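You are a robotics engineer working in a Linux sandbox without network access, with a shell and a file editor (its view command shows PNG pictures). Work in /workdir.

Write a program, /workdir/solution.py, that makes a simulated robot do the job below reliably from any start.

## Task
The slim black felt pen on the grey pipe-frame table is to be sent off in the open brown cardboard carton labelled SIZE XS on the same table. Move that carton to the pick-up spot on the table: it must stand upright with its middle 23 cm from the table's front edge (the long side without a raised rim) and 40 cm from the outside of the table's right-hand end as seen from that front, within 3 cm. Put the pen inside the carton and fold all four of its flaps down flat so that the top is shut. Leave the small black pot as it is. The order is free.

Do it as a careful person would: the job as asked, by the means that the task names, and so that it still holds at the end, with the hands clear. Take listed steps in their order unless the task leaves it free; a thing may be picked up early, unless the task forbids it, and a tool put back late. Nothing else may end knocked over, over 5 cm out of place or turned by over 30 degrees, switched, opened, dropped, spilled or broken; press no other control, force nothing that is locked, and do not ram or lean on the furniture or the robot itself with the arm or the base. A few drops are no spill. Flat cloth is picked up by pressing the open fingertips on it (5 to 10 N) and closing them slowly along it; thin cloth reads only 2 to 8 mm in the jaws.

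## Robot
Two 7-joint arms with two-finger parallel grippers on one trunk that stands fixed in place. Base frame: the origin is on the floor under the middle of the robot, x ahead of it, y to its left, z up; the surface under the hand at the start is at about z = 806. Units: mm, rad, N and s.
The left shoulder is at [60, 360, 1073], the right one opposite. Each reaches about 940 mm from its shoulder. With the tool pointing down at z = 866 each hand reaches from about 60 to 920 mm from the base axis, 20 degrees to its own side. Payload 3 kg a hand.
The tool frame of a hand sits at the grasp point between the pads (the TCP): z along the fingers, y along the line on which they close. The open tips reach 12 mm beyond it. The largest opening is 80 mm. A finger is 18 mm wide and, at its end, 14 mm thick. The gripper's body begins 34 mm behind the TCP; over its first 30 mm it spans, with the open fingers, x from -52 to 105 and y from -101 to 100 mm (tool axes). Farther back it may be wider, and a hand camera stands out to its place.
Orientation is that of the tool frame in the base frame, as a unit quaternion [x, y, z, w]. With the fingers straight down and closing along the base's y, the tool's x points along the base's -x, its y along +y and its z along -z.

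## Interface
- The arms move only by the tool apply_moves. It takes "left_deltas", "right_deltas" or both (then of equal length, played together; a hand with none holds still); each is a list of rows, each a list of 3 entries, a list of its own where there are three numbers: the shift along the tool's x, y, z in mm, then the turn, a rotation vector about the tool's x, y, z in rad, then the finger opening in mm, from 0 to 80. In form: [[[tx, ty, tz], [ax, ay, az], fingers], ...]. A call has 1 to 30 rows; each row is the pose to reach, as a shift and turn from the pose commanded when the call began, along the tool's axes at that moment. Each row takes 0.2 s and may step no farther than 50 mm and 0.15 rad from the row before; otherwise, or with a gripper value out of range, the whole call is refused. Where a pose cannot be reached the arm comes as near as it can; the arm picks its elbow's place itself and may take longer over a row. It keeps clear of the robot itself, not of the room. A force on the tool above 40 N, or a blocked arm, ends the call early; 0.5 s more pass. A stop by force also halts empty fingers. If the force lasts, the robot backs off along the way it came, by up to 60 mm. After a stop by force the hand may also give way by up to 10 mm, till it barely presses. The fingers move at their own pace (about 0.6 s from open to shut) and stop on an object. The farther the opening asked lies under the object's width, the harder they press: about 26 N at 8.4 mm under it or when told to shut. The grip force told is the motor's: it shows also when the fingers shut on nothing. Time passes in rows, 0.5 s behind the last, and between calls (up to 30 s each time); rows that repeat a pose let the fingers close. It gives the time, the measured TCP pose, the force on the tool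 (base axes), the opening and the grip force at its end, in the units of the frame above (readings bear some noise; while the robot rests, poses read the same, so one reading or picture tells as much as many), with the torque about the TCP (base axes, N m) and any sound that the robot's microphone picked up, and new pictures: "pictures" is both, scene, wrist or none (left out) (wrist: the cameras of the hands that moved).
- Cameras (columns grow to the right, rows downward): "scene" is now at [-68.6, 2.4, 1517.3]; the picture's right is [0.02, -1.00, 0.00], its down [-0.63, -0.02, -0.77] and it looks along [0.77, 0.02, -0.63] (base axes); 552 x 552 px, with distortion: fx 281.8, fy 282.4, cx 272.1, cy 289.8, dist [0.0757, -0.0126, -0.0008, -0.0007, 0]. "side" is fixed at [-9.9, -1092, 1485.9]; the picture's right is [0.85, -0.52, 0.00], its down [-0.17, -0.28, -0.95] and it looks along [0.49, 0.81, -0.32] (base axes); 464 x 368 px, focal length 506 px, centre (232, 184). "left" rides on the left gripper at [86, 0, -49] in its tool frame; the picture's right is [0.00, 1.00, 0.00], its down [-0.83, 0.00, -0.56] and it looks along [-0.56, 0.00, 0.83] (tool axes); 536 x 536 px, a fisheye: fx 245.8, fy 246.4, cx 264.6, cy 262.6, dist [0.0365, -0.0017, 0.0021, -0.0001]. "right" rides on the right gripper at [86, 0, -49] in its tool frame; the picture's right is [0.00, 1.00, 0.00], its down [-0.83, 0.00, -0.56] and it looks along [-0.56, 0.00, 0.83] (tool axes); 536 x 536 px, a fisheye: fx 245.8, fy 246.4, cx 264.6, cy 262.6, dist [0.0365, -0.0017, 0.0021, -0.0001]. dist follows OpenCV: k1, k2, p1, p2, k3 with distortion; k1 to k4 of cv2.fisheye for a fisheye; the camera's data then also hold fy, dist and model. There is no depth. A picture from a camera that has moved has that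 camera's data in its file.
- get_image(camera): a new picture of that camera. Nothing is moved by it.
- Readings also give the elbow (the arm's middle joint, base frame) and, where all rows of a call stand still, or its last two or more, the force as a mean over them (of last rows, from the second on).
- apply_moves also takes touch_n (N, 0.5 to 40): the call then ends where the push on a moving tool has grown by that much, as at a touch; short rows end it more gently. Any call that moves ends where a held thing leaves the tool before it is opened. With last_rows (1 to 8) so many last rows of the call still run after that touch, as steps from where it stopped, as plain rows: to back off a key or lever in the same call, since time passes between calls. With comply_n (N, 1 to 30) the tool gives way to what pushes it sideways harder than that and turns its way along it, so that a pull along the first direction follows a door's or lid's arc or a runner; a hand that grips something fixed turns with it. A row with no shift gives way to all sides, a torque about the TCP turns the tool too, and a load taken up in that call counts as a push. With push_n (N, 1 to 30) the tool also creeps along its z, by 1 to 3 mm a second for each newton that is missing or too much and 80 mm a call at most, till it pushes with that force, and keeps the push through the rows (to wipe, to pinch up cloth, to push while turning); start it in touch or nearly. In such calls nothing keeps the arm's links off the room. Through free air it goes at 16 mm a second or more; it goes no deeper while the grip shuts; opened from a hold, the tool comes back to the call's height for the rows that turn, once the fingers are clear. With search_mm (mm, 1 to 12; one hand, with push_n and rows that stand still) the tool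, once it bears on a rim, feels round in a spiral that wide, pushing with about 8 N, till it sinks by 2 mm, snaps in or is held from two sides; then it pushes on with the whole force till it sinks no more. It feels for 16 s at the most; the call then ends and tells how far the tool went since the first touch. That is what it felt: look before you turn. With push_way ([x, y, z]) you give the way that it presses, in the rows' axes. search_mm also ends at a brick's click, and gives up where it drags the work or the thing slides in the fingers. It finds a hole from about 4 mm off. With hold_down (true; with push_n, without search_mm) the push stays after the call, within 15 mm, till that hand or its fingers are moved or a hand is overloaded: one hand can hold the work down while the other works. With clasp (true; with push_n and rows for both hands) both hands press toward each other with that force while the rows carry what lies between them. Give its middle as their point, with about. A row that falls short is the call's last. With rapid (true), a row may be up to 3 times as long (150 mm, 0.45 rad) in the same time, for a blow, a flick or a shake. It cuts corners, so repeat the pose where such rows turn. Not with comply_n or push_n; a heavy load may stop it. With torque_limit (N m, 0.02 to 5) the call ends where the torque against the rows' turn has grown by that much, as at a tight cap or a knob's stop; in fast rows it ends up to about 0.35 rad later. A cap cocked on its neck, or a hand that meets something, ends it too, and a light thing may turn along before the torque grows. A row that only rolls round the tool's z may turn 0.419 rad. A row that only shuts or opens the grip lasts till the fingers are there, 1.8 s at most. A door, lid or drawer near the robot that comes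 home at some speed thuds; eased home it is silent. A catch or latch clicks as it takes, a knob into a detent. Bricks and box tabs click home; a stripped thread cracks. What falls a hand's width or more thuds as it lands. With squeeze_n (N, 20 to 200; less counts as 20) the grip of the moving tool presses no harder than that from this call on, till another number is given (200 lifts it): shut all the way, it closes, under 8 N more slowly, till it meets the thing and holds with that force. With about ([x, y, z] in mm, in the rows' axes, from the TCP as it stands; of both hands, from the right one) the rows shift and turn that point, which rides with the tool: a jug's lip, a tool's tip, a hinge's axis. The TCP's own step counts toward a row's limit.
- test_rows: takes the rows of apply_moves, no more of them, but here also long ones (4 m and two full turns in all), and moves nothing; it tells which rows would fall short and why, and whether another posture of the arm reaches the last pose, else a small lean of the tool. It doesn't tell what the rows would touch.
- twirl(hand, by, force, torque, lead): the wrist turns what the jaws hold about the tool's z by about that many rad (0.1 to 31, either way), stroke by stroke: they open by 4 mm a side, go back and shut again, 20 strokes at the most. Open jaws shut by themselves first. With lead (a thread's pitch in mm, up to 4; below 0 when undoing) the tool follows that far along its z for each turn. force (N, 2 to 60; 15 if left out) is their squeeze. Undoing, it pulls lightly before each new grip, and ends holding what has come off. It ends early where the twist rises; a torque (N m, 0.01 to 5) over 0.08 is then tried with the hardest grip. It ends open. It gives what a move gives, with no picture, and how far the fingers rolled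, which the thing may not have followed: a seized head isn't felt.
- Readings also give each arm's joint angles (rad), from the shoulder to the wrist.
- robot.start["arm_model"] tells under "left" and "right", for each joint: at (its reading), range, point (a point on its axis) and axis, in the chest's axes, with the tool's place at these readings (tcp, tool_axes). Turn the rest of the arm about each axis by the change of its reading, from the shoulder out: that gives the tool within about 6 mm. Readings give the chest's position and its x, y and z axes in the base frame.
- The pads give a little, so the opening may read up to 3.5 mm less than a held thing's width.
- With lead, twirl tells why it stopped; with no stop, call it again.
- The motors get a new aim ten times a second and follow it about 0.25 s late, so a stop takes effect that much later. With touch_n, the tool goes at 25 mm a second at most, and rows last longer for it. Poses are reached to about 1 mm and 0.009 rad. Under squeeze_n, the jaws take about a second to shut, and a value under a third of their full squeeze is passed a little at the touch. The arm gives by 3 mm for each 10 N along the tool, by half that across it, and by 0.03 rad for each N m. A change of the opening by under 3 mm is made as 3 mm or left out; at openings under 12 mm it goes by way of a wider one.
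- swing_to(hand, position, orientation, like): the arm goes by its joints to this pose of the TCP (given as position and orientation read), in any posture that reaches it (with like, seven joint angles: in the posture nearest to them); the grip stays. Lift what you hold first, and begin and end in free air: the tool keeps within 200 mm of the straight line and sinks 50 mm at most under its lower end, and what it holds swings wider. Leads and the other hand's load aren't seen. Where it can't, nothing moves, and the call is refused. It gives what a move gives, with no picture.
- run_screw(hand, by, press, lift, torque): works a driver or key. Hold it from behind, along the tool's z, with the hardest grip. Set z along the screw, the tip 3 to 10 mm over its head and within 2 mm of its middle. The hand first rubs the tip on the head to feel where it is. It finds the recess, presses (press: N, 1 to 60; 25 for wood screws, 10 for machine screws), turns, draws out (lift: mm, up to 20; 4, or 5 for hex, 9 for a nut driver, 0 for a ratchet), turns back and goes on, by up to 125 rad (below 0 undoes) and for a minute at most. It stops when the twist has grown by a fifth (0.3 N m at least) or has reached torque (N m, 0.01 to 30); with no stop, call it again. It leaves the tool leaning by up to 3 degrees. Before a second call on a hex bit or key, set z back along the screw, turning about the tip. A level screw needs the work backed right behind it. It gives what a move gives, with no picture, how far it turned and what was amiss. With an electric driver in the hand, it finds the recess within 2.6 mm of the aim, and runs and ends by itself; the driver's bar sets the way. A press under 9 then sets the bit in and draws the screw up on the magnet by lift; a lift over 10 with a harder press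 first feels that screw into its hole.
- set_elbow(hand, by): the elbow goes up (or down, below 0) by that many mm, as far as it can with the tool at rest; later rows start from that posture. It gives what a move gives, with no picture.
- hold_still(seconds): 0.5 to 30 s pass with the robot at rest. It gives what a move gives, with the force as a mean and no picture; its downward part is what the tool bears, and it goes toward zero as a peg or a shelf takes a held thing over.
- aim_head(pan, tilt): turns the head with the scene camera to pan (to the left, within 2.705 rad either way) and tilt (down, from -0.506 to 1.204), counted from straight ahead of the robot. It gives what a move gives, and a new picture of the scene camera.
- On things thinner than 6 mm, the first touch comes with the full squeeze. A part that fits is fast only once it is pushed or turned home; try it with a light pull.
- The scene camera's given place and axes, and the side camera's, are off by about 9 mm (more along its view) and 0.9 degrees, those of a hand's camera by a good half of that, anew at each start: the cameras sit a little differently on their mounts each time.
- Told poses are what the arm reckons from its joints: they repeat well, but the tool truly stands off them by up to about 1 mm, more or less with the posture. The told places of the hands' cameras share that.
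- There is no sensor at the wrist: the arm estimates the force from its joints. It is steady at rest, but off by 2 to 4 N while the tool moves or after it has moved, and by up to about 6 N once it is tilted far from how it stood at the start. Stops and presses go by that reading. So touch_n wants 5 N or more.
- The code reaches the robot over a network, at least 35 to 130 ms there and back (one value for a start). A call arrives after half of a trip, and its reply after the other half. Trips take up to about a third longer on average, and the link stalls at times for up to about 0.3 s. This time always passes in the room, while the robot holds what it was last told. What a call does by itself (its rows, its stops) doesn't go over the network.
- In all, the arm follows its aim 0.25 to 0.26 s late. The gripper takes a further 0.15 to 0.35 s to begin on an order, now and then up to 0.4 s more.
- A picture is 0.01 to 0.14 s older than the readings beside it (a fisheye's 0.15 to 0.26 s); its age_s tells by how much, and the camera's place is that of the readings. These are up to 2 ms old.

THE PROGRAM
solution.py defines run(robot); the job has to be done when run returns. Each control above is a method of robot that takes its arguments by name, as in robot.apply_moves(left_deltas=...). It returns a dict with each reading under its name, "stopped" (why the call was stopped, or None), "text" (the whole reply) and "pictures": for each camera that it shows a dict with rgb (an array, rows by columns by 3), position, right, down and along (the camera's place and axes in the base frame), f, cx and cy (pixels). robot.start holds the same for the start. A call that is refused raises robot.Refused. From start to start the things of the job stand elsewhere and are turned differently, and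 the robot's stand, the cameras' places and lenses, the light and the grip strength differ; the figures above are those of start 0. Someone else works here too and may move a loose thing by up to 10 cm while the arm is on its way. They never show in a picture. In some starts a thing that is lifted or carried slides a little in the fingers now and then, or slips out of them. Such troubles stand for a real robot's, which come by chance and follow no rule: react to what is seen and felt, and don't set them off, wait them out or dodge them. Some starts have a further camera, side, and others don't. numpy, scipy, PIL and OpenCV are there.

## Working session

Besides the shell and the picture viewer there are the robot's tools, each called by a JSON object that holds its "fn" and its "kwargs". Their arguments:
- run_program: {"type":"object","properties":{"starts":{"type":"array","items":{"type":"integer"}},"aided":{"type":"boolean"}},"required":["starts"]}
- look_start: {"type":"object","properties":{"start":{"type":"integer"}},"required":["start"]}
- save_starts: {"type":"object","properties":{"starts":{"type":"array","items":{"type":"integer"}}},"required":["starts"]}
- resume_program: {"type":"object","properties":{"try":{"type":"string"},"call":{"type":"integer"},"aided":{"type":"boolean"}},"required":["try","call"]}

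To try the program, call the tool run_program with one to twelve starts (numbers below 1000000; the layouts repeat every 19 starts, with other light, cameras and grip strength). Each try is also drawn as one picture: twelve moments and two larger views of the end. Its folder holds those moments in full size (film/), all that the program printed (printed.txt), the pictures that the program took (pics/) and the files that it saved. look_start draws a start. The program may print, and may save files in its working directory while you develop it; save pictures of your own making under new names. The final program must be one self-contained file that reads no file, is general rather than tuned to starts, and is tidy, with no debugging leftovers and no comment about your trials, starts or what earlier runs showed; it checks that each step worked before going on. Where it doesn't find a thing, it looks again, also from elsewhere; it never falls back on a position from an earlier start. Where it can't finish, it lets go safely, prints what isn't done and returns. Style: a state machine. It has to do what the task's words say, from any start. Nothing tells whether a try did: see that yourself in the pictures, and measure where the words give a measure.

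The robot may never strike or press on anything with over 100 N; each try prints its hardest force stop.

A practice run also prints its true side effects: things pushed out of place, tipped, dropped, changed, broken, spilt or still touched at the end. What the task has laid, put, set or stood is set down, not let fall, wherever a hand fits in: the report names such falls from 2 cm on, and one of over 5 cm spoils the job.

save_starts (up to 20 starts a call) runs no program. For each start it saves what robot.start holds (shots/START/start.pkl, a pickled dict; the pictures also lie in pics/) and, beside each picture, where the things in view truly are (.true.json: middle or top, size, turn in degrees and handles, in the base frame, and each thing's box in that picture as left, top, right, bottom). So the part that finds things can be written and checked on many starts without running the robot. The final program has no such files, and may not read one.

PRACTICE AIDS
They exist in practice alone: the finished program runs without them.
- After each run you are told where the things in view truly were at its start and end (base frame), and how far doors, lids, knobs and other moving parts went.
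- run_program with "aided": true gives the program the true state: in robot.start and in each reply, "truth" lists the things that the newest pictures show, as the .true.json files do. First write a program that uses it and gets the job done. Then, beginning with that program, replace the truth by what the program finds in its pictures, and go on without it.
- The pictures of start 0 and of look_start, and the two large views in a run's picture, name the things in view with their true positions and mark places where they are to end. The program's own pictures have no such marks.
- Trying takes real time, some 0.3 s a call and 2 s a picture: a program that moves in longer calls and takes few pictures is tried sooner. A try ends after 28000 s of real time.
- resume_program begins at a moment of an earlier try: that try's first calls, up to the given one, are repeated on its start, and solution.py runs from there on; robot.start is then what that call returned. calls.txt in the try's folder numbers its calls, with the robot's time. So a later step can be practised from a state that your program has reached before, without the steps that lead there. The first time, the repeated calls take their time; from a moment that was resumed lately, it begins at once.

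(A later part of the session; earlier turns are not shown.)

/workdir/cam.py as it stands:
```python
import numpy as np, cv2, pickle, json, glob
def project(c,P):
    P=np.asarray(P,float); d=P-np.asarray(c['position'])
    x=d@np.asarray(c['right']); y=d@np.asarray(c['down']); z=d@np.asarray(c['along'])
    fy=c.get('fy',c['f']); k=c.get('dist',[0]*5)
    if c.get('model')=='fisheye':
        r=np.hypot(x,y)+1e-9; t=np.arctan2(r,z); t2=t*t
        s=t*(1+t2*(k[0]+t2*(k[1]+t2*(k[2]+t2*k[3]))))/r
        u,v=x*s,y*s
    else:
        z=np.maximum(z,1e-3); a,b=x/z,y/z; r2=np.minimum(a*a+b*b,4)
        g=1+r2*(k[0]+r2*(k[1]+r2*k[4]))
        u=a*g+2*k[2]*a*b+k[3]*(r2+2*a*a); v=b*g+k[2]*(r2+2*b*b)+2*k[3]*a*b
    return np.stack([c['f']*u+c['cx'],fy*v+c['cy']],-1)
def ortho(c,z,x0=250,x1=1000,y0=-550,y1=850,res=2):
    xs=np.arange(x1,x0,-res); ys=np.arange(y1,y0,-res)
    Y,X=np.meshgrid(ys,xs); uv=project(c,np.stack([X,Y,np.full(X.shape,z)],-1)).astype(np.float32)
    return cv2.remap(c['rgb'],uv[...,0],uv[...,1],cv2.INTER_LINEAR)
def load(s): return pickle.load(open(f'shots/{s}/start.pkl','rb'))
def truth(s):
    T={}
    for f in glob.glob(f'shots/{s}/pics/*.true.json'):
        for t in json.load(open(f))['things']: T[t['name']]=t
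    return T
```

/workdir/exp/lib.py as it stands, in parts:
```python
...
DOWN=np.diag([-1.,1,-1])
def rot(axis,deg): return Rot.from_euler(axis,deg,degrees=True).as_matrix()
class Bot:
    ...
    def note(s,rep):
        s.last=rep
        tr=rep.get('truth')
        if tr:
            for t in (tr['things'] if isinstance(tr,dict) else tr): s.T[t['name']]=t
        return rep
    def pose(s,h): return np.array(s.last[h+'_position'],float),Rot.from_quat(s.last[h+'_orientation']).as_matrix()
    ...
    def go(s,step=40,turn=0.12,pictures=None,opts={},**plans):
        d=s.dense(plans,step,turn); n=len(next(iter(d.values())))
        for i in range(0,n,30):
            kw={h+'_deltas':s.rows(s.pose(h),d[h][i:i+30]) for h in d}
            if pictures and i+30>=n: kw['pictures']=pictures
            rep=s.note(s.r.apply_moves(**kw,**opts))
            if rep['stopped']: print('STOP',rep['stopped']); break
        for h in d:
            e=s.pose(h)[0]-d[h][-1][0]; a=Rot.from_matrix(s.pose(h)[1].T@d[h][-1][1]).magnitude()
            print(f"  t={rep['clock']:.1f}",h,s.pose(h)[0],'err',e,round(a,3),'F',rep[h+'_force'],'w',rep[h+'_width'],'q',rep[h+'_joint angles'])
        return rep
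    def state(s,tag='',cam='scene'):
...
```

```bash
cd /workdir; head -20 runs/004_start10/printed.txt; ls runs/004_start10 runs/004_start10/*/; cat runs/004_start10/calls.txt | head -30
```

```text
<class 'list'> ['Refused', 'start']
## start [576.0, -100.0, 913.0] -90.0 0 {'left': 198.1, 'right': 198.1, 'front': 114.0, 'back': 114.0} [577.0, 474.0, 813.0]
  t=4.8 left [576.2 207.3 945.5] err [ 0.2  0.3 -0.5] 0.006 F [-2.5, -1.5, -0.6] w 30.5 q [0.644, 0.312, -0.667, 2.227, 1.363, 1.309, -2.454]
  t=6.2 left [576.4 145.9 972.1] err [ 0.4 -0.3  0.6] 0.005 F [-1.5, 0.5, -3.7] w 30.5 q [0.717, 0.246, -0.607, 2.222, 1.393, 1.21, -2.346]
## under [577.0, -115.0, 913.0] -90.0 0 {'left': 195.0, 'right': 198.2, 'front': 114.1, 'back': 114.0} [577.0, 474.0, 813.0]
  t=7.8 left [ 575.8  160.3 1050.9] err [-0.2  0.1  0.3] 0.005 F [-3.1, -1.0, -4.5] w 30.5 q [0.712, 0.068, -0.621, 2.218, 1.237, 1.203, -2.18]
## 165 [577.0, -115.0, 913.0] -90.0 0 {'left': 160.7, 'right': 198.3, 'front': 114.1, 'back': 114.1} [577.0, 474.0, 813.0]
  t=9.9 left [ 576.    72.1 1125.4] err [ 0.   0.7 -0.1] 0.007 F [-0.7, -0.8, 0.0] w 30.5 q [0.841, 0.003, -0.433, 1.993, 0.475, 1.011, -1.389]
## 95 [577.0, -115.0, 913.0] -90.0 0 {'left': 97.1, 'right': 198.3, 'front': 114.1, 'back': 114.1} [577.0, 474.0, 813.0]
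  t=12.3 left [ 575.6  -36.5 1040.2] err [-0.4  0.1 -0.1] 0.006 F [-0.9, 1.2, 1.4] w 30.5 q [1.002, 0.361, -0.398, 1.693, 0.159, 1.121, -1.014]
## 5 [577.0, -115.0, 913.0] -90.0 0 {'left': 3.5, 'right': 198.3, 'front': 114.1, 'back': 114.1} [577.0, 474.0, 813.0]
  t=13.8 left [ 574.5  -37.2 1190.1] err [-1.1 -0.7 -0.1] 0.005 F [1.2, -0.6, -0.4] w 30.5 q [0.96, 0.321, -0.377, 1.358, 0.117, 1.489, -0.981]
## released [577.0, -115.0, 913.0] -90.0 0 {'left': 3.5, 'right': 198.3, 'front': 114.1, 'back': 114.1} [577.0, 474.0, 813.0]
## 10 s [577.0, -115.0, 913.0] -90.0 0 {'left': 3.5, 'right': 198.3, 'front': 114.1, 'back': 114.1} [577.0, 474.0, 813.0]
STOP stopped in row 18 (left hand): the force on the tool passed its limit at 54 N (the readings are from after the stop); the commanded pose is now the measured one
  t=28.7 left [ 578.4   -1.7 1033.9] err [ 2.4 -7.7 31.9] 0.012 F [0.0, 1.3, 4.1] w 30.5 q [0.967, 0.3, -0.398, 1.798, 0.141, 1.061, -1.052]
## -30 [577.0, -114.0, 913.0] -90.0 0 {'left': -0.0, 'right': 198.4, 'front': 114.1, 'back': 114.1} [577.0, 474.0, 813.0]
  t=30.2 left [ 577.    -2.1 1182.8] err [-1.4 -0.4 -1.1] 0.006 F [-0.5, -0.2, -0.3] w 30.5 q [0.937, 0.229, -0.379, 1.504, 0.093, 1.41, -1.018]
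## released [577.0, -114.0, 913.0] -90.0 0 {'left': -0.0, 'right': 198.4, 'front': 114.1, 'back': 114.1} [577.0, 474.0, 813.0]
## 10 s [577.0, -114.0, 913.0] -90.0 0 {'left': -0.0, 'right': 198.4, 'front': 114.1, 'back': 114.1} [577.0, 474.0, 813.0]
runs/004_start10:
calls.txt
film
film.png
pics
printed.txt
solution.py

runs/004_start10/film/:
00_0s.png
01_5s.png
02_8s.png
03_10s.png
04_12s.png
05_12s.png
06_24s.png
07_24s.png
08_29s.png
09_30s.png
10_41s.png
11_41s.png

runs/004_start10/pics/:
000_left.json
000_left.png
000_right.json
000_right.png
000_scene.json
000_scene.png
000_side.json
000_side.png
001_left.json
001_left.png
001_scene.json
001_scene.png
003_scene.json
003_scene.png
005_scene.json
005_scene.png
007_scene.json
007_scene.png
008_left.json
008_left.png
008_scene.json
008_scene.png
009_scene.json
009_scene.png
011_scene.json
011_scene.png
014_scene.json
014_scene.png
016_scene.json
016_scene.png
018_scene.json
018_scene.png
021_scene.json
021_scene.png
1 4.8 s apply_moves
2 6.2 s apply_moves
3 6.3 s get_image
4 7.8 s apply_moves
5 7.9 s get_image
6 9.9 s apply_moves
7 10.0 s get_image
8 12.3 s apply_moves
9 12.4 s get_image
10 13.8 s apply_moves
11 13.9 s get_image
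12 24.4 s hold_still
13 24.5 s get_image
14 28.7 s apply_moves
15 28.8 s get_image
16 30.2 s apply_moves
17 30.2 s get_image
18 40.8 s hold_still
19 40.9 s get_image
```

View /workdir/runs/004_start10/film.png

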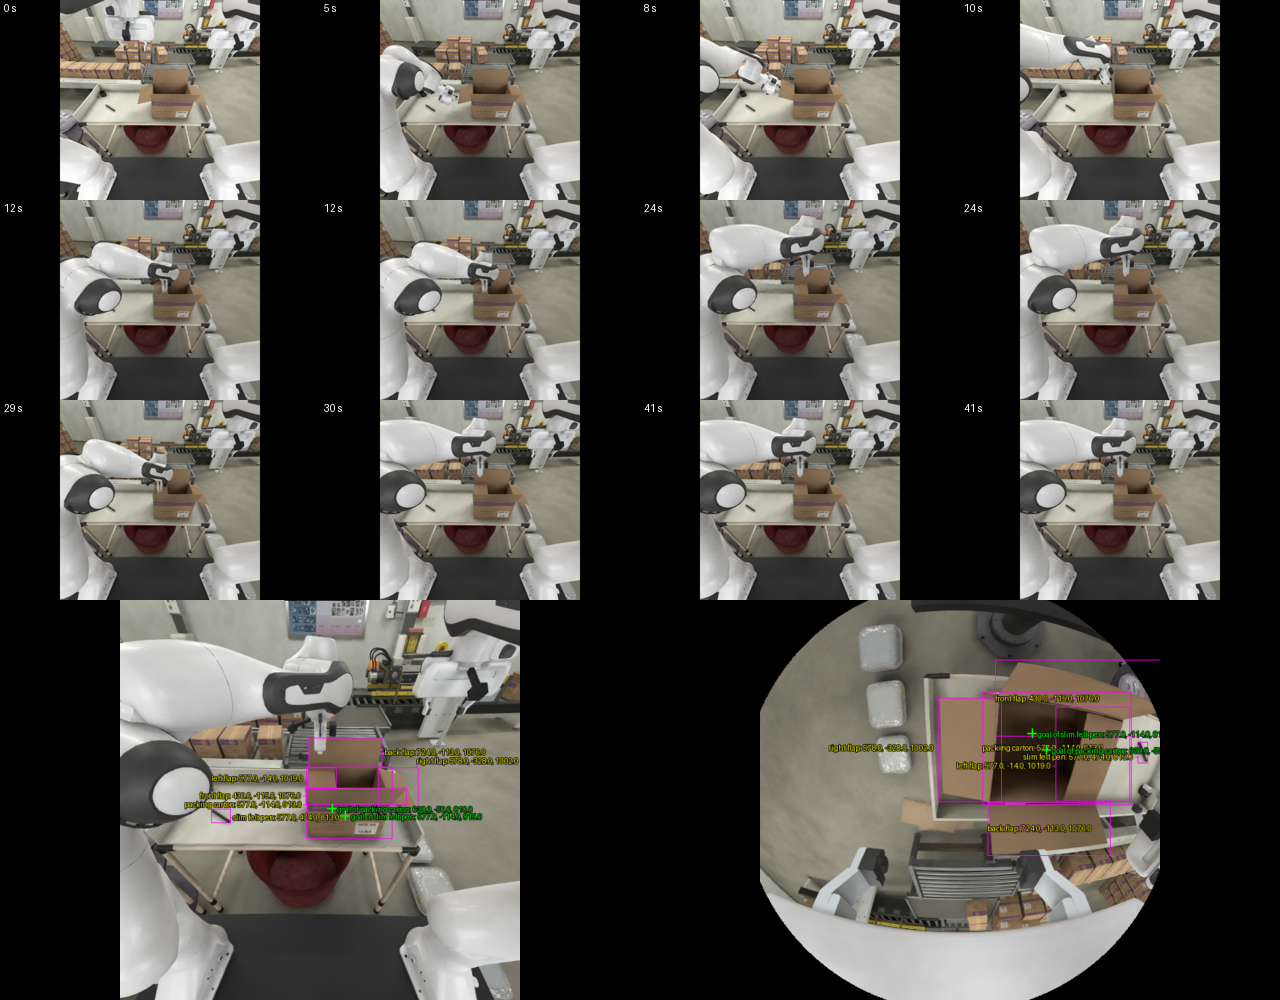

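```bash
cd /workdir; cat > exp/e2.py <<'E'
def run(robot):
    b=Bot(robot); h='left'
    def probe(p,R,depth,tag):
        b.go(left=[(p,R,0)])
        b.go(left=[(p-[0,0,depth],R)],step=4,opts=dict(touch_n=6))
        q,Q=b.pose(h)
        print('PROBE',tag,'tcp',q,'h',round(q[2]-806,1),'down in tool',np.round(Q.T@[0,0,-1.],3).tolist(),'F',b.last['left_force'],'M',b.last['left_moment'])
        b.go(left=[(p+[0,0,40],R)])
    P=np.array([620.,330,806])
    b.go(left=[(P+[0,0,400],DOWN,0)])
    probe(P+[0,0,30],DOWN,30,'vertical')
    def h0(R):
        c=np.array([[x,y,z] for x in(-52,105) for y in(-101,101) for z in(-34,-64)]+[[0,0,12]])
        return (c@(R.T@[0,0,-1.])).max()
    for tag,R in [(f'y{a}',rot('y',a)@DOWN) for a in(-15,-30,-45,-60,30,45,60)]+[(f'x{a}',rot('x',a)@DOWN) for a in(-22,-30,-45,-60,22,30,45)]:
        b.go(left=[(P+[0,0,170],b.pose(h)[1]),(P+[0,0,170],R)])
        z=h0(R)+8
        probe(P+[0,0,z],R,z,tag)
    b.go(left=[(P+[0,0,200],DOWN)])
    for y in (598,585,610):
        probe(np.array([500.,y,806+130]),rot('z',-90)@DOWN,70,f'rim{y}')
E
cat exp/lib.py exp/e2.py > solution.py
```

```text
(no output)
```

{"fn": "run_program", "kwargs": {"starts": [5], "aided": true}}

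```text
start 5: the program crashed; ended at 28 s after 20 calls; force stops 1, the hardest at 40 N; side effects: none; picture: runs/005_start5/film.png
truly, at the start (base frame, mm): packing carton middle [554.0, -236.0, 913.0], turned -90.0 degrees; pipe table top [580.0, -220.0, 806.0], turned -90.0 degrees; slim felt pen middle [426.0, 532.0, 813.0], turned 40.0 degrees; left flap middle [554.0, -22.0, 1003.0], turned to 198.1 degrees (shut 0.0, open 112.0); right flap middle [554.0, -450.0, 1003.0], turned to 198.1 degrees (shut 0.0, open 112.0); front flap middle [407.0, -236.0, 1076.0], turned to 114.0 degrees (shut 0.0, open 112.0); back flap middle [701.0, -236.0, 1076.0], turned to 114.0 degrees (shut 0.0, open 112.0)
truly, at the end (base frame, mm): packing carton middle [554.0, -236.0, 913.0], turned -90.0 degrees; pipe table top [580.0, -220.0, 806.0], turned -90.0 degrees; slim felt pen middle [426.0, 532.0, 813.0], turned 40.0 degrees; left flap middle [554.0, -22.0, 1003.0], turned to 198.1 degrees (shut 0.0, open 112.0); right flap middle [554.0, -450.0, 1003.0], turned to 198.1 degrees (shut 0.0, open 112.0); front flap middle [407.0, -236.0, 1076.0], turned to 114.0 degrees (shut 0.0, open 112.0); back flap middle [701.0, -236.0, 1076.0], turned to 114.0 degrees (shut 0.0, open 112.0); small pot middle [720.0, 471.0, 828.0], turned -90.0 degrees
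truly, parts that move: left flap turns from 0 (shut) to 112 (open) degrees: 198.1 at the start, 198.1 to 198.1 on the way, 198.1 at the end; right flap turns from 0 (shut) to 112 (open) degrees: 198.1 at the start, 198.1 to 198.1 on the way, 198.1 at the end; front flap turns from 0 (shut) to 112 (open) degrees: 114 at the start, 114 to 114 on the way, 114 at the end; back flap turns from 0 (shut) to 112 (open) degrees: 114 at the start, 114 to 114 on the way, 114 at the end
.4] 0.004 F [0.8, -0.1, -0.9] w 0.0 q [0.168, 0.436, -0.108, 2.461, -0.019, -0.279, 0.099]
STOP stopped in row 6 (left hand): the force on the tool passed its limit at 40 N (the readings are from after the stop); the commanded pose is now the measured one
  t=18.2 left [619.8 329.6 821.5] err [-0.2 -0.4 15.5] 0.004 F [0.0, 1.8, 1.7] w 0.0 q [0.162, 0.483, -0.103, 2.449, -0.019, -0.312, 0.103]
PROBE y-30 tcp [619.8 329.6 821.5] h 15.5 down in tool [0.502, -0.002, 0.865] F [0.0, 1.8, 1.7] M [-0.07, -0.07, -0.16]
  t=19.2 left [620.2 330.2 876.3] err [ 0.2  0.2 -0.8] 0.003 F [0.9, -0.4, 0.1] w 0.0 q [0.188, 0.319, -0.129, 2.491, -0.012, -0.188, 0.087]
  t=21.0 left [619.4 330.3 977.3] err [-0.6  0.3  1.3] 0.009 F [0.9, 1.4, 0.5] w 0.0 q [0.881, 0.175, -0.897, 2.588, -0.307, -0.36, 0.386]
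  t=23.1 left [621.1 330.  891.6] err [ 1.1  0.  27.4] 0.001 F [1.0, -1.9, 0.8] w 0.0 q [0.281, 0.391, -0.218, 2.553, -0.009, -0.574, 0.12]
  t=24.2 left [621.3 330.1 884.4] err [ 1.3  0.1 78.4] 0.01 F [1.6, -1.8, 1.3] w 0.0 q [0.274, 0.41, -0.215, 2.545, -0.014, -0.576, 0.126]
PROBE y-45 tcp [621.3 330.1 884.4] h 78.4 down in tool [0.7, 0.002, 0.714] F [1.6, -1.8, 1.3] M [0.23, -0.1, 0.11]
  t=25.0 left [620.7 330.6 903.4] err [ 0.7  0.6 -0.8] 0.009 F [0.6, -0.1, 0.6] w 0.0 q [0.3, 0.351, -0.232, 2.566, 0.012, -0.545, 0.096]
  t=26.6 left [620.8 329.1 979.1] err [ 0.8 -0.9  3.1] 0.132 F [-0.4, -1.0, -0.7] w 0.0 q [0.559, 0.201, -0.494, 2.621, 0.005, -0.567, 0.115]
  t=27.3 left [621.6 329.  976.3] err [ 1.6 -1.  88.4] 0.132 F [-0.5, -0.8, 0.4] w 0.0 q [0.553, 0.211, -0.49, 2.618, 0.0, -0.574, 0.122]
Traceback (most recent call last):
  File "solution.py", line 71, in run
    probe(P+[0,0,z],R,z,tag)
    ~~~~~^^^^^^^^^^^^^^^^^^^
  File "solution.py", line 58, in probe
    b.go(left=[(p-[0,0,depth],R)],step=4,opts=dict(touch_n=6))
    ~~~~^^^^^^^^^^^^^^^^^^^^^^^^^^^^^^^^^^^^^^^^^^^^^^^^^^^^^^
  File "solution.py", line 40, in go
    rep=s.note(s.r.apply_moves(**kw,**opts))
               ~~~~~~~~~~~~~~~^^^^^^^^^^^^^
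Refused: row 1 steps farther than a row can; nothing moved
```

```bash
cd /workdir; cat runs/005_start5/printed.txt | head -32
```

```text
  t=2.6 left [ 620.   331.  1206.7] err [0.  1.  0.7] 0.003 F [0.8, -1.7, -1.0] w 0.0 q [0.283, -0.005, -0.23, 1.728, 0.0, 1.419, 0.052]
  t=5.2 left [619.  329.4 835.1] err [-1.  -0.6 -0.9] 0.004 F [-0.3, -1.8, 1.8] w 0.0 q [0.264, 0.428, -0.201, 2.178, 0.161, 0.552, -0.056]
STOP stopped in row 7 (left hand): the force on the tool changed by as much as was asked; the commanded pose now lies on the row's line, as far along as the tool got
  t=7.1 left [619.6 329.8 818.2] err [-0.4 -0.2 12.2] 0.004 F [1.0, -1.5, 1.5] w 0.0 q [0.255, 0.466, -0.19, 2.171, 0.173, 0.52, -0.065]
PROBE vertical tcp [619.6 329.8 818.2] h 12.2 down in tool [-0.004, -0.0, 1.0] F [1.0, -1.5, 1.5] M [0.14, 0.11, -0.12]
  t=8.1 left [619.7 330.6 876.1] err [-0.3  0.6  0.1] 0.006 F [0.4, 0.5, -2.2] w 0.0 q [0.276, 0.335, -0.22, 2.19, 0.122, 0.623, -0.03]
  t=9.9 left [619.7 329.7 976.9] err [-0.3 -0.3  0.9] 0.006 F [1.7, -0.1, -0.9] w 0.0 q [0.298, 0.066, -0.243, 2.34, 0.003, 0.473, 0.051]
  t=11.2 left [620.6 329.5 825.4] err [ 0.6 -0.5 -0.2] 0.006 F [0.0, 0.5, 0.1] w 0.0 q [0.201, 0.422, -0.117, 2.339, 0.183, 0.122, -0.082]
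STOP stopped in row 3 (left hand): the force on the tool changed by as much as was asked; the commanded pose now lies on the row's line, as far along as the tool got
  t=12.5 left [619.9 330.1 820.2] err [-0.1  0.1 14.2] 0.004 F [0.1, 1.2, 2.1] w 0.0 q [0.204, 0.435, -0.117, 2.339, 0.187, 0.113, -0.075]
PROBE y-15 tcp [619.9 330.1 820.2] h 14.2 down in tool [0.258, 0.001, 0.966] F [0.1, 1.2, 2.1] M [0.06, -0.13, -0.05]
  t=13.4 left [620.3 329.6 865.6] err [ 0.3 -0.4  0. ] 0.004 F [1.4, -0.4, -0.3] w 0.0 q [0.255, 0.318, -0.178, 2.36, 0.141, 0.211, -0.038]
  t=15.2 left [620.1 330.2 976. ] err [0.1 0.2 0. ] 0.004 F [1.9, -1.6, -1.1] w 0.0 q [0.314, 0.054, -0.274, 2.498, -0.117, 0.066, 0.157]
  t=16.6 left [620.  329.9 837.5] err [ 0.  -0.1  0.4] 0.004 F [0.8, -0.1, -0.9] w 0.0 q [0.168, 0.436, -0.108, 2.461, -0.019, -0.279, 0.099]
STOP stopped in row 6 (left hand): the force on the tool passed its limit at 40 N (the readings are from after the stop); the commanded pose is now the measured one
  t=18.2 left [619.8 329.6 821.5] err [-0.2 -0.4 15.5] 0.004 F [0.0, 1.8, 1.7] w 0.0 q [0.162, 0.483, -0.103, 2.449, -0.019, -0.312, 0.103]
PROBE y-30 tcp [619.8 329.6 821.5] h 15.5 down in tool [0.502, -0.002, 0.865] F [0.0, 1.8, 1.7] M [-0.07, -0.07, -0.16]
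  t=19.2 left [620.2 330.2 876.3] err [ 0.2  0.2 -0.8] 0.003 F [0.9, -0.4, 0.1] w 0.0 q [0.188, 0.319, -0.129, 2.491, -0.012, -0.188, 0.087]
  t=21.0 left [619.4 330.3 977.3] err [-0.6  0.3  1.3] 0.009 F [0.9, 1.4, 0.5] w 0.0 q [0.881, 0.175, -0.897, 2.588, -0.307, -0.36, 0.386]
  t=23.1 left [621.1 330.  891.6] err [ 1.1  0.  27.4] 0.001 F [1.0, -1.9, 0.8] w 0.0 q [0.281, 0.391, -0.218, 2.553, -0.009, -0.574, 0.12]
  t=24.2 left [621.3 330.1 884.4] err [ 1.3  0.1 78.4] 0.01 F [1.6, -1.8, 1.3] w 0.0 q [0.274, 0.41, -0.215, 2.545, -0.014, -0.576, 0.126]
PROBE y-45 tcp [621.3 330.1 884.4] h 78.4 down in tool [0.7, 0.002, 0.714] F [1.6, -1.8, 1.3] M [0.23, -0.1, 0.11]
  t=25.0 left [620.7 330.6 903.4] err [ 0.7  0.6 -0.8] 0.009 F [0.6, -0.1, 0.6] w 0.0 q [0.3, 0.351, -0.232, 2.566, 0.012, -0.545, 0.096]
  t=26.6 left [620.8 329.1 979.1] err [ 0.8 -0.9  3.1] 0.132 F [-0.4, -1.0, -0.7] w 0.0 q [0.559, 0.201, -0.494, 2.621, 0.005, -0.567, 0.115]
  t=27.3 left [621.6 329.  976.3] err [ 1.6 -1.  88.4] 0.132 F [-0.5, -0.8, 0.4] w 0.0 q [0.553, 0.211, -0.49, 2.618, 0.0, -0.574, 0.122]
Traceback (most recent call last):
  File "solution.py", line 71, in run
    probe(P+[0,0,z],R,z,tag)
```

```bash
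cd /workdir; python3 - <<'E'
s=open('exp/lib.py').read()
s=s.replace("""            if rep['stopped']: print('STOP',rep['stopped']); break
""","""            if rep['stopped']: print('STOP',rep['stopped']); break
            if any(np.linalg.norm(s.pose(h)[0]-d[h][min(n,i+30)-1][0])>10 for h in d): print('SHORT',rep['text'][:300]); break
""")
open('exp/lib.py','w').write(s)
E
cat > exp/e2.py <<'E'
def run(robot):
    b=Bot(robot); h='left'
    def probe(p,R,depth,tag):
        b.go(left=[(p,R,0)])
        b.go(left=[(p-[0,0,depth],R)],step=2,opts=dict(touch_n=6))
        q,Q=b.pose(h)
        print('PROBE',tag,'tcp',q,'h',round(q[2]-806,1),'down in tool',np.round(Q.T@[0,0,-1.],3).tolist(),'F',b.last['left_force'],'M',b.last['left_moment'])
        b.go(left=[(p+[0,0,40],R)])
    P=np.array([660.,300,806])
    b.go(left=[(P+[0,0,400],DOWN,0)])
    def h0(R):
        c=np.array([[x,y,z] for x in(-52,105) for y in(-101,101) for z in(-34,-64)]+[[0,0,12]])
        return (c@(R.T@[0,0,-1.])).max()
    for roll,tilts in [(0,(40,50,60,70)),(-45,(30,45)),(-90,(20,30,45,60)),(-135,(30,45,60)),(-180,(45,60,75)),(90,(30,45,60))]:
        if roll==90: b.go(left=[(P+[0,0,200],rot('z',-90)@DOWN),(P+[0,0,200],DOWN)])
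        for t in tilts:
            R=rot('y',-t)@rot('z',roll)@DOWN
            b.go(left=[(P+[0,0,170],b.pose(h)[1]),(P+[0,0,170],R)])
            z=h0(R)+4
            probe(P+[0,0,z],R,z,(roll,t))
    b.go(left=[(P+[0,0,200],DOWN),(P+[0,0,200],rot('z',-90)@DOWN)])
    for y in (595,580,573,610,617):
        probe(np.array([530.,y,806+130]),rot('z',-90)@DOWN,50,f'rim{y}')
E
cat exp/lib.py exp/e2.py > solution.py
cat > kin.py <<'E'
import numpy as np, pickle
from scipy.spatial.transform import Rotation as Rot
from scipy.optimize import least_squares
M=pickle.load(open('/workdir/shots/0/start.pkl','rb'))['arm_model']
CH=np.array([0,0,1073.])
def fk(h,q):
    m=M[h]; R=np.eye(3); t=np.zeros(3); pts=[];axs=[]
    for i in range(7):
        p=np.array(m['point'][i]);a=np.array(m['axis'][i]);a=a/np.linalg.norm(a)
        pts.append(R@p+t+CH); axs.append(R@a)
        Q=Rot.from_rotvec(a*(q[i]-m['at'][i])).as_matrix()
        t=R@(p-Q@p)+t; R=R@Q
    return R@np.array(m['tcp'])+t+CH, R@np.array(m['tool_axes']).T, np.array(pts), np.array(axs)
def ik(h,p,R,q0=None,q3=None):
    rg=np.array(M[h]['range']); q0=np.array(M[h]['at'] if q0 is None else q0)
    def f(q):
        P,Q,_,_=fk(h,q)
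        return np.r_[P-p,300*Rot.from_matrix(Q.T@R).as_rotvec(),0.3*(q-q0), 0 if q3 is None else 10*(q[2]-q3)]
    r=least_squares(f,np.clip(q0,rg[:,0]+1e-3,rg[:,1]-1e-3),bounds=(rg[:,0],rg[:,1]))
    return r.x,np.linalg.norm(r.fun[:6])
E
```

```text
(no output)
```

{"fn": "run_program", "kwargs": {"starts": [5], "aided": true}}

```text
start 5: the program ran to its end; ended at 173 s after 94 calls; force stops 1, the hardest at 40 N; side effects: none; picture: runs/006_start5/film.png
truly, at the start (base frame, mm): packing carton middle [554.0, -236.0, 913.0], turned -90.0 degrees; pipe table top [580.0, -220.0, 806.0], turned -90.0 degrees; slim felt pen middle [426.0, 532.0, 813.0], turned 40.0 degrees; left flap middle [554.0, -22.0, 1003.0], turned to 198.1 degrees (shut 0.0, open 112.0); right flap middle [554.0, -450.0, 1003.0], turned to 198.1 degrees (shut 0.0, open 112.0); front flap middle [407.0, -236.0, 1076.0], turned to 114.0 degrees (shut 0.0, open 112.0); back flap middle [701.0, -236.0, 1076.0], turned to 114.0 degrees (shut 0.0, open 112.0)
truly, at the end (base frame, mm): packing carton middle [554.0, -236.0, 913.0], turned -90.0 degrees; pipe table top [580.0, -220.0, 806.0], turned -90.0 degrees; slim felt pen middle [426.0, 532.0, 813.0], turned 40.0 degrees; left flap middle [554.0, -22.0, 1003.0], turned to 198.1 degrees (shut 0.0, open 112.0); right flap middle [554.0, -450.0, 1003.0], turned to 198.1 degrees (shut 0.0, open 112.0); front flap middle [407.0, -236.0, 1076.0], turned to 114.0 degrees (shut 0.0, open 112.0); back flap middle [701.0, -236.0, 1076.0], turned to 114.0 degrees (shut 0.0, open 112.0); small pot middle [720.0, 471.0, 828.0], turned -90.0 degrees
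truly, parts that move: left flap turns from 0 (shut) to 112 (open) degrees: 198.1 at the start, 198.1 to 198.1 on the way, 198.1 at the end; right flap turns from 0 (shut) to 112 (open) degrees: 198.1 at the start, 198.1 to 198.1 on the way, 198.1 at the end; front flap turns from 0 (shut) to 112 (open) degrees: 114 at the start, 114 to 114 on the way, 114 at the end; back flap turns from 0 (shut) to 112 (open) degrees: 114 at the start, 114 to 114 on the way, 114 at the end
 -2.754]
  t=145.8 left [529.5 580.4 935.4] err [-0.5  0.4 -0.6] 0.004 F [0.8, -1.0, -0.1] w 0.0 q [0.969, 1.072, -1.564, 2.218, 1.166, 1.274, -2.756]
  t=151.3 left [530.2 579.8 886.1] err [ 0.2 -0.2  0.1] 0.006 F [-1.2, -1.6, 2.8] w 0.0 q [0.927, 1.1, -1.45, 2.227, 1.248, 1.201, -2.791]
PROBE rim580 tcp [530.2 579.8 886.1] h 80.1 down in tool [0.0, 0.003, 1.0] F [-1.2, -1.6, 2.8] M [0.28, -0.3, -0.19]
  t=152.5 left [529.6 579.6 976.6] err [-0.4 -0.4  0.6] 0.003 F [1.1, -1.5, -2.4] w 0.0 q [1.0, 1.049, -1.655, 2.197, 1.094, 1.333, -2.731]
  t=153.5 left [529.5 573.4 935.2] err [-0.5  0.4 -0.8] 0.004 F [0.0, -2.4, 0.2] w 0.0 q [0.99, 1.07, -1.567, 2.229, 1.162, 1.269, -2.745]
  t=159.0 left [530.9 572.3 886.2] err [ 0.9 -0.7  0.2] 0.008 F [-0.5, -1.0, 1.3] w 0.0 q [0.946, 1.094, -1.452, 2.238, 1.248, 1.194, -2.777]
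PROBE rim573 tcp [530.9 572.3 886.2] h 80.2 down in tool [-0.003, 0.0, 1.0] F [-0.5, -1.0, 1.3] M [0.22, -0.09, -0.07]
  t=160.2 left [529.6 573.8 975.8] err [-0.4  0.8 -0.2] 0.007 F [1.6, 0.1, -1.0] w 0.0 q [1.014, 1.047, -1.656, 2.204, 1.096, 1.337, -2.724]
  t=161.2 left [530.5 609.9 936.3] err [ 0.5 -0.1  0.3] 0.002 F [-0.5, -1.2, 0.2] w 0.0 q [0.876, 1.061, -1.541, 2.168, 1.15, 1.272, -2.793]
STOP stopped in row 19 (left hand): the force on the tool changed by as much as was asked; the commanded pose now lies on the row's line, as far along as the tool got
  t=165.6 left [529.5 610.1 904.7] err [-0.5  0.1 18.7] 0.003 F [1.0, 0.7, -0.1] w 0.0 q [0.853, 1.066, -1.468, 2.183, 1.194, 1.213, -2.806]
PROBE rim610 tcp [529.5 610.1 904.7] h 98.7 down in tool [0.0, 0.003, 1.0] F [1.0, 0.7, -0.1] M [-0.04, 0.12, -0.21]
  t=166.5 left [530.5 610.1 976.3] err [0.5 0.1 0.3] 0.002 F [1.1, 0.9, -1.9] w 0.0 q [0.908, 1.023, -1.621, 2.15, 1.075, 1.318, -2.763]
  t=167.5 left [530.  616.5 935.4] err [ 0.  -0.5 -0.6] 0.004 F [1.0, 1.2, 0.2] w 0.0 q [0.857, 1.044, -1.529, 2.161, 1.136, 1.255, -2.794]
STOP stopped in row 18 (left hand): the force on the tool changed by as much as was asked; the commanded pose now lies on the row's line, as far along as the tool got
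  t=171.6 left [529.9 616.3 904.9] err [-0.1 -0.7 18.9] 0.002 F [2.0, -0.7, 0.7] w 0.1 q [0.831, 1.047, -1.456, 2.173, 1.176, 1.196, -2.806]
PROBE rim617 tcp [529.9 616.3 904.9] h 98.9 down in tool [-0.001, 0.001, 1.0] F [2.0, -0.7, 0.7] M [0.24, 0.01, -0.07]
  t=172.7 left [529.4 617.1 976. ] err [-0.6  0.1  0. ] 0.005 F [2.0, -0.4, -1.1] w 0.0 q [0.888, 1.002, -1.609, 2.147, 1.066, 1.297, -2.772]
```

```bash
cd /workdir; grep -E "PROBE|STOP|SHORT" runs/006_start5/printed.txt | cut -c1-170
```

```text
STOP stopped in row 13 (left hand): the force on the tool changed by as much as was asked; the commanded pose now lies on the row's line, as far along as the tool got
PROBE (0, 40) tcp [660.5 300.1 830.2] h 24.2 down in tool [0.645, -0.006, 0.765] F [0.5, 1.3, 1.6] M [0.1, -0.03, -0.26]
SHORT clock: 16.3
SHORT clock: 17.9
PROBE (0, 50) tcp [661.6 300.1 912.6] h 106.6 down in tool [0.759, 0.001, 0.651] F [0.9, 0.9, 1.3] M [0.04, -0.35, -0.19]
SHORT clock: 20.9
SHORT clock: 22.3
PROBE (0, 60) tcp [661.9 300.4 970.7] h 164.7 down in tool [0.812, -0.004, 0.584] F [2.4, -0.9, 0.5] M [0.24, -0.32, 0.11]
SHORT clock: 23.1
SHORT clock: 24.8
SHORT clock: 26.0
PROBE (0, 70) tcp [660.7 299.5 972.3] h 166.3 down in tool [0.817, -0.004, 0.577] F [0.8, -0.6, 2.4] M [0.2, -0.26, 0.02]
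SHORT clock: 26.7
STOP stopped in row 16 (left hand): the force on the tool changed by as much as was asked; the commanded pose now lies on the row's line, as far along as the tool got
PROBE (-45, 30) tcp [659.4 299.4 824.4] h 18.4 down in tool [0.356, -0.349, 0.867] F [-0.2, 0.6, 1.4] M [0.21, -0.18, -0.06]
SHORT clock: 44.2
PROBE (-45, 45) tcp [660.7 299.6 848.2] h 42.2 down in tool [0.5, -0.5, 0.707] F [0.7, 1.4, 1.4] M [0.06, -0.22, -0.14]
STOP stopped in row 4 (left hand): the force on the tool passed its limit at 40 N (the readings are from after the stop); the commanded pose is now the measured one
STOP stopped in row 1 (left hand): the force on the tool changed by as much as was asked; the commanded pose now lies on the row's line, as far along as the tool got
PROBE (-90, 20) tcp [658.4 299.6 822.4] h 16.4 down in tool [0.007, -0.33, 0.944] F [1.0, -0.8, 1.7] M [0.24, -0.07, -0.11]
STOP stopped in row 6 (left hand): the force on the tool changed by as much as was asked; the commanded pose now lies on the row's line, as far along as the tool got
PROBE (-90, 30) tcp [659.3 300.8 823.9] h 17.9 down in tool [0.003, -0.5, 0.866] F [2.0, -1.0, -0.1] M [0.28, -0.14, -0.05]
SHORT clock: 64.7
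PROBE (-90, 45) tcp [660.8 300.2 850.3] h 44.3 down in tool [0.004, -0.705, 0.71] F [0.6, -0.9, -0.6] M [0.18, -0.36, 0.12]
SHORT clock: 68.0
SHORT clock: 69.4
PROBE (-90, 60) tcp [661.1 299.9 970.2] h 164.2 down in tool [-0.001, -0.813, 0.582] F [0.2, -1.7, 0.0] M [0.15, -0.44, 0.15]
SHORT clock: 70.2
STOP stopped in row 7 (left hand): the force on the tool changed by as much as was asked; the commanded pose now lies on the row's line, as far along as the tool got
PROBE (-135, 30) tcp [659.9 300.3 824.9] h 18.9 down in tool [-0.353, -0.347, 0.869] F [0.1, -2.9, 1.7] M [0.38, -0.22, 0.17]
SHORT clock: 83.4
PROBE (-135, 45) tcp [660.5 300.8 845.6] h 39.6 down in tool [-0.496, -0.496, 0.713] F [0.5, 0.6, 2.9] M [0.22, -0.05, -0.12]
SHORT clock: 86.7
SHORT clock: 87.9
PROBE (-135, 60) tcp [661.3 299.1 972. ] h 166.0 down in tool [-0.578, -0.575, 0.579] F [0.3, -1.9, 2.0] M [0.19, -0.03, 0.14]
SHORT clock: 88.7
SHORT clock: 92.7
SHORT clock: 94.2
PROBE (-180, 45) tcp [661.3 299.6 843.3] h 37.3 down in tool [-0.7, 0.002, 0.714] F [0.8, -1.3, 1.5] M [0.39, -0.2, 0.1]
SHORT clock: 97.5
SHORT clock: 98.9
PROBE (-180, 60) tcp [661.1 299.5 970.5] h 164.5 down in tool [-0.812, 0.002, 0.584] F [-0.9, -0.2, 1.7] M [0.11, -0.29, 0.08]
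SHORT clock: 99.7
SHORT clock: 101.4
SHORT clock: 102.6
PROBE (-180, 75) tcp [660.6 298.9 973.9] h 167.9 down in tool [-0.816, 0.003, 0.578] F [-1.4, -0.2, 2.7] M [0.13, -0.59, -0.01]
SHORT clock: 103.4
STOP stopped in row 5 (left hand): the force on the tool changed by as much as was asked; the commanded pose now lies on the row's line, as far along as the tool got
PROBE (90, 30) tcp [659.9 298.9 824.6] h 18.6 down in tool [0.002, 0.501, 0.865] F [1.0, 0.4, 0.7] M [-0.02, -0.15, -0.06]
STOP stopped in row 7 (left hand): the force on the tool changed by as much as was asked; the commanded pose now lies on the row's line, as far along as the tool got
PROBE (90, 45) tcp [660.3 299.7 847.8] h 41.8 down in tool [-0.003, 0.705, 0.709] F [0.7, -1.2, 1.0] M [0.21, -0.29, 0.15]
STOP stopped in row 7 (left hand): the force on the tool changed by as much as was asked; the commanded pose now lies on the row's line, as far along as the tool got
PROBE (90, 60) tcp [659.7 300.3 871.3] h 65.3 down in tool [0.004, 0.862, 0.506] F [0.5, 1.2, 0.5] M [0.16, -0.41, -0.07]
PROBE rim595 tcp [530.4 595.6 885.6] h 79.6 down in tool [-0.006, 0.0, 1.0] F [1.7, 0.0, 1.3] M [0.19, 0.03, 0.04]
PROBE rim580 tcp [530.2 579.8 886.1] h 80.1 down in tool [0.0, 0.003, 1.0] F [-1.2, -1.6, 2.8] M [0.28, -0.3, -0.19]
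PROBE rim573 tcp [530.9 572.3 886.2] h 80.2 down in tool [-0.003, 0.0, 1.0] F [-0.5, -1.0, 1.3] M [0.22, -0.09, -0.07]
STOP stopped in row 19 (left hand): the force on the tool changed by as much as was asked; the commanded pose now lies on the row's line, as far along as the tool got
PROBE rim610 tcp [529.5 610.1 904.7] h 98.7 down in tool [0.0, 0.003, 1.0] F [1.0, 0.7, -0.1] M [-0.04, 0.12, -0.21]
STOP stopped in row 18 (left hand): the force on the tool changed by as much as was asked; the commanded pose now lies on the row's line, as far along as the tool got
PROBE rim617 tcp [529.9 616.3 904.9] h 98.9 down in tool [-0.001, 0.001, 1.0] F [2.0, -0.7, 0.7] M [0.24, 0.01, -0.07]
```

View /workdir/runs/006_start5/film.png

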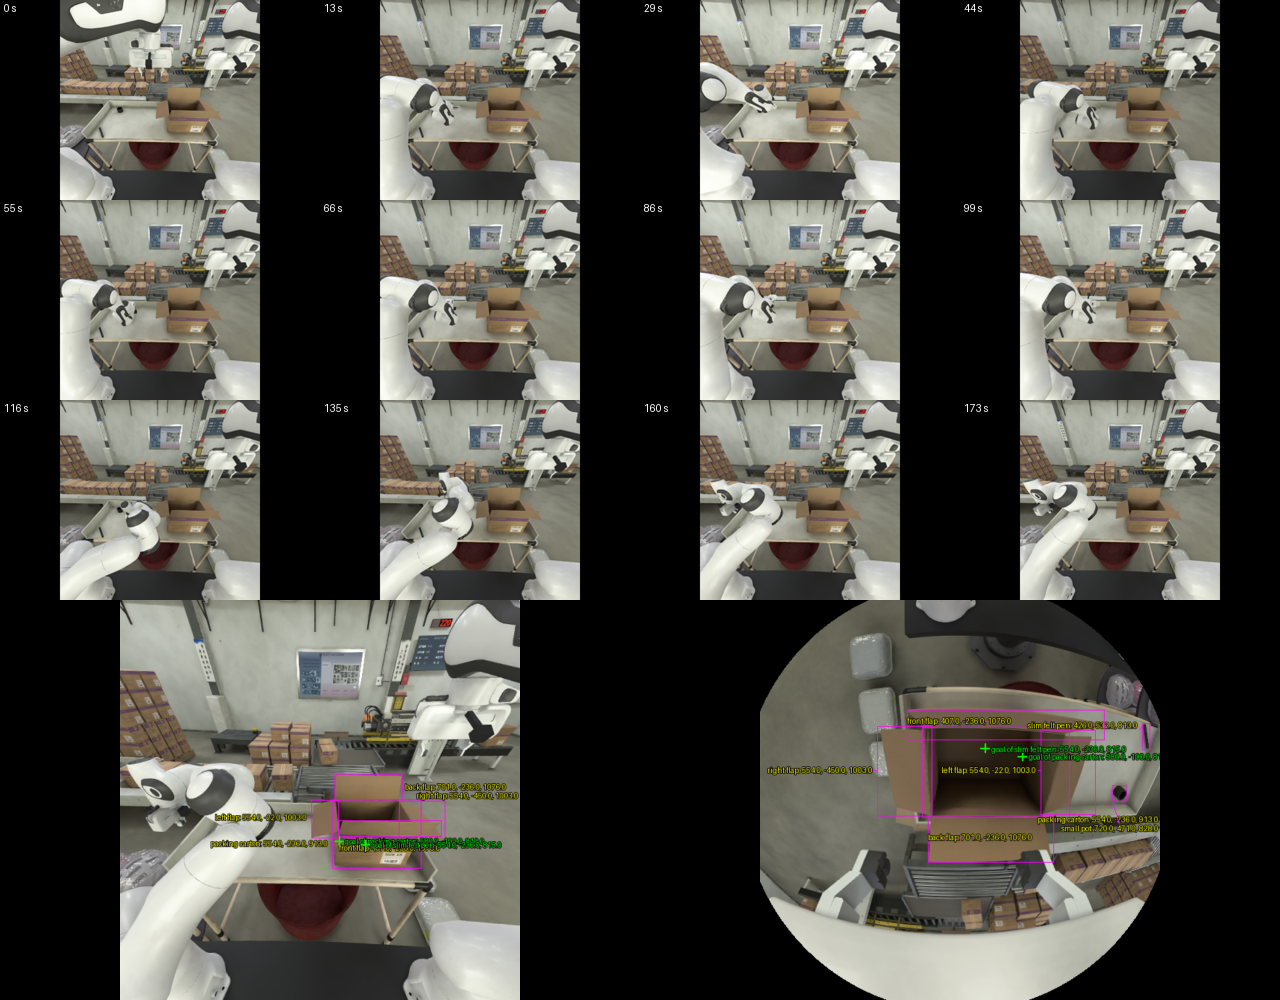

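```bash
cd /workdir; cat > reach.py <<'E'
from kin import *
from cam import truth
np.set_printoptions(precision=2,suppress=True,linewidth=200)
DOWN=np.diag([-1.,1,-1])
def rot(axis,deg): return Rot.from_euler(axis,deg,degrees=True).as_matrix()
for c in [(701,-252),(735,-35),(725,-166),(499,-203),(534,83),(630,0),(580,-100),(735,-300)]:
    for t in (0,12):
        o=[]
        for h,sg in (('left',1),('right',-1)):
            R=rot('x',-sg*t)@rot('z',-sg*90)@DOWN
            for z,dy in ((1000,110),(1150,110)):
                q,e=ik(h,np.array([c[0],c[1]+sg*dy,z]),R); o.append((round(e,1),round(q[3],2)))
        print(c,t,np.array(o).ravel())
print(np.array(M['left']['range']))
for q4 in (0.1,0.3,0.467,0.6,0.8):
    _,_,P,A=fk('left',[0,0,0,q4,0,1,0]); print(q4,np.linalg.norm(P[4]-P[0]))
E
python3 reach.py
cat > exp/e3.py <<'E'
def run(robot):
    b=Bot(robot); b.state('start',None)
    c=np.array(b.T['packing carton']['centre']); t=b.T.get('pipe table',{'top':[580,-220]})['top']; goal=np.array([t[0],t[1]+120,0.])
    def hands(c,dy,z,tilt=10):
        return {h:[(np.array([c[0],c[1]+sg*dy,z]),rot('x',-sg*tilt)@rot('z',-sg*90)@DOWN,80)] for h,sg in(('left',1),('right',-1))}
    b.go(**hands(c,130,1200),pictures='both')
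    b.go(**hands(c,120,1060))
    b.state('hover')
    b.go(**hands(c,120,1002),step=10,pictures='both')
    b.state('in')
    for dy in (138,140,142,144,146,148):
        r=b.go(**hands(c,dy,1002),step=2)
        r=b.note(robot.hold_still(seconds=0.5)); print(dy,r['left_force'],r['right_force'])
        if r['right_force'][1]-r['left_force'][1]>14: break
    b.state('spread')
    gap=dy
    for k in (0.5,1):
        b.go(**hands(c+(goal-c)*k,gap,1002),step=8,pictures='both')
        b.state('moved')
    b.go(**hands(goal,125,1002),step=5)
    b.go(**hands(goal,125,1200),pictures='both'); b.state('out')
E
cat exp/lib.py exp/e3.py > solution.py
```

```text
(701, -252) 0 [15.4   0.47 48.3   0.47  0.    1.79  0.    1.53]
(701, -252) 12 [ 0.    0.77 25.2   0.47  0.    1.79  0.    1.53]
(735, -35) 0 [0.   1.3  0.   0.88 0.   1.45 0.   1.11]
(735, -35) 12 [0.   1.41 0.   1.08 0.   1.53 0.   1.23]
(725, -166) 0 [ 0.    0.8  26.1   0.47  0.    1.65  0.    1.37]
(725, -166) 12 [0.   1.09 6.   0.47 0.   1.68 0.   1.41]
(499, -203) 0 [0.   1.83 0.   1.58 0.   2.52 0.   2.26]
(499, -203) 12 [0.   1.97 0.   1.74 0.   2.53 0.   2.27]
(534, 83) 0 [0.   2.32 0.   2.07 0.   2.04 0.   1.8 ]
(534, 83) 12 [0.   2.36 0.   2.13 0.   2.14 0.   1.91]
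(630, 0) 0 [0.   1.87 0.   1.62 0.   1.87 0.   1.61]
(630, 0) 12 [0.   1.94 0.   1.71 0.   1.95 0.   1.71]
(580, -100) 0 [0.   1.85 0.   1.59 0.   2.19 0.   1.94]
(580, -100) 12 [0.   1.96 0.   1.72 0.   2.22 0.   1.99]
(735, -300) 0 [60.7   0.47 91.    0.47  0.    1.62  0.    1.33]
(735, -300) 12 [38.5   0.47 67.7   0.47  0.    1.6   0.    1.31]
[[-2.86  2.86]
 [-1.73  1.73]
 [-2.86  2.86]
 [ 0.1   3.04]
 [-2.86  2.86]
 [-0.58  3.12]
 [-3.65  2.08]]
0.1 707.3873375280615
0.3 716.8729041589402
0.467 719.3550515733011
0.6 717.776233807082
0.8 709.486104315197
```

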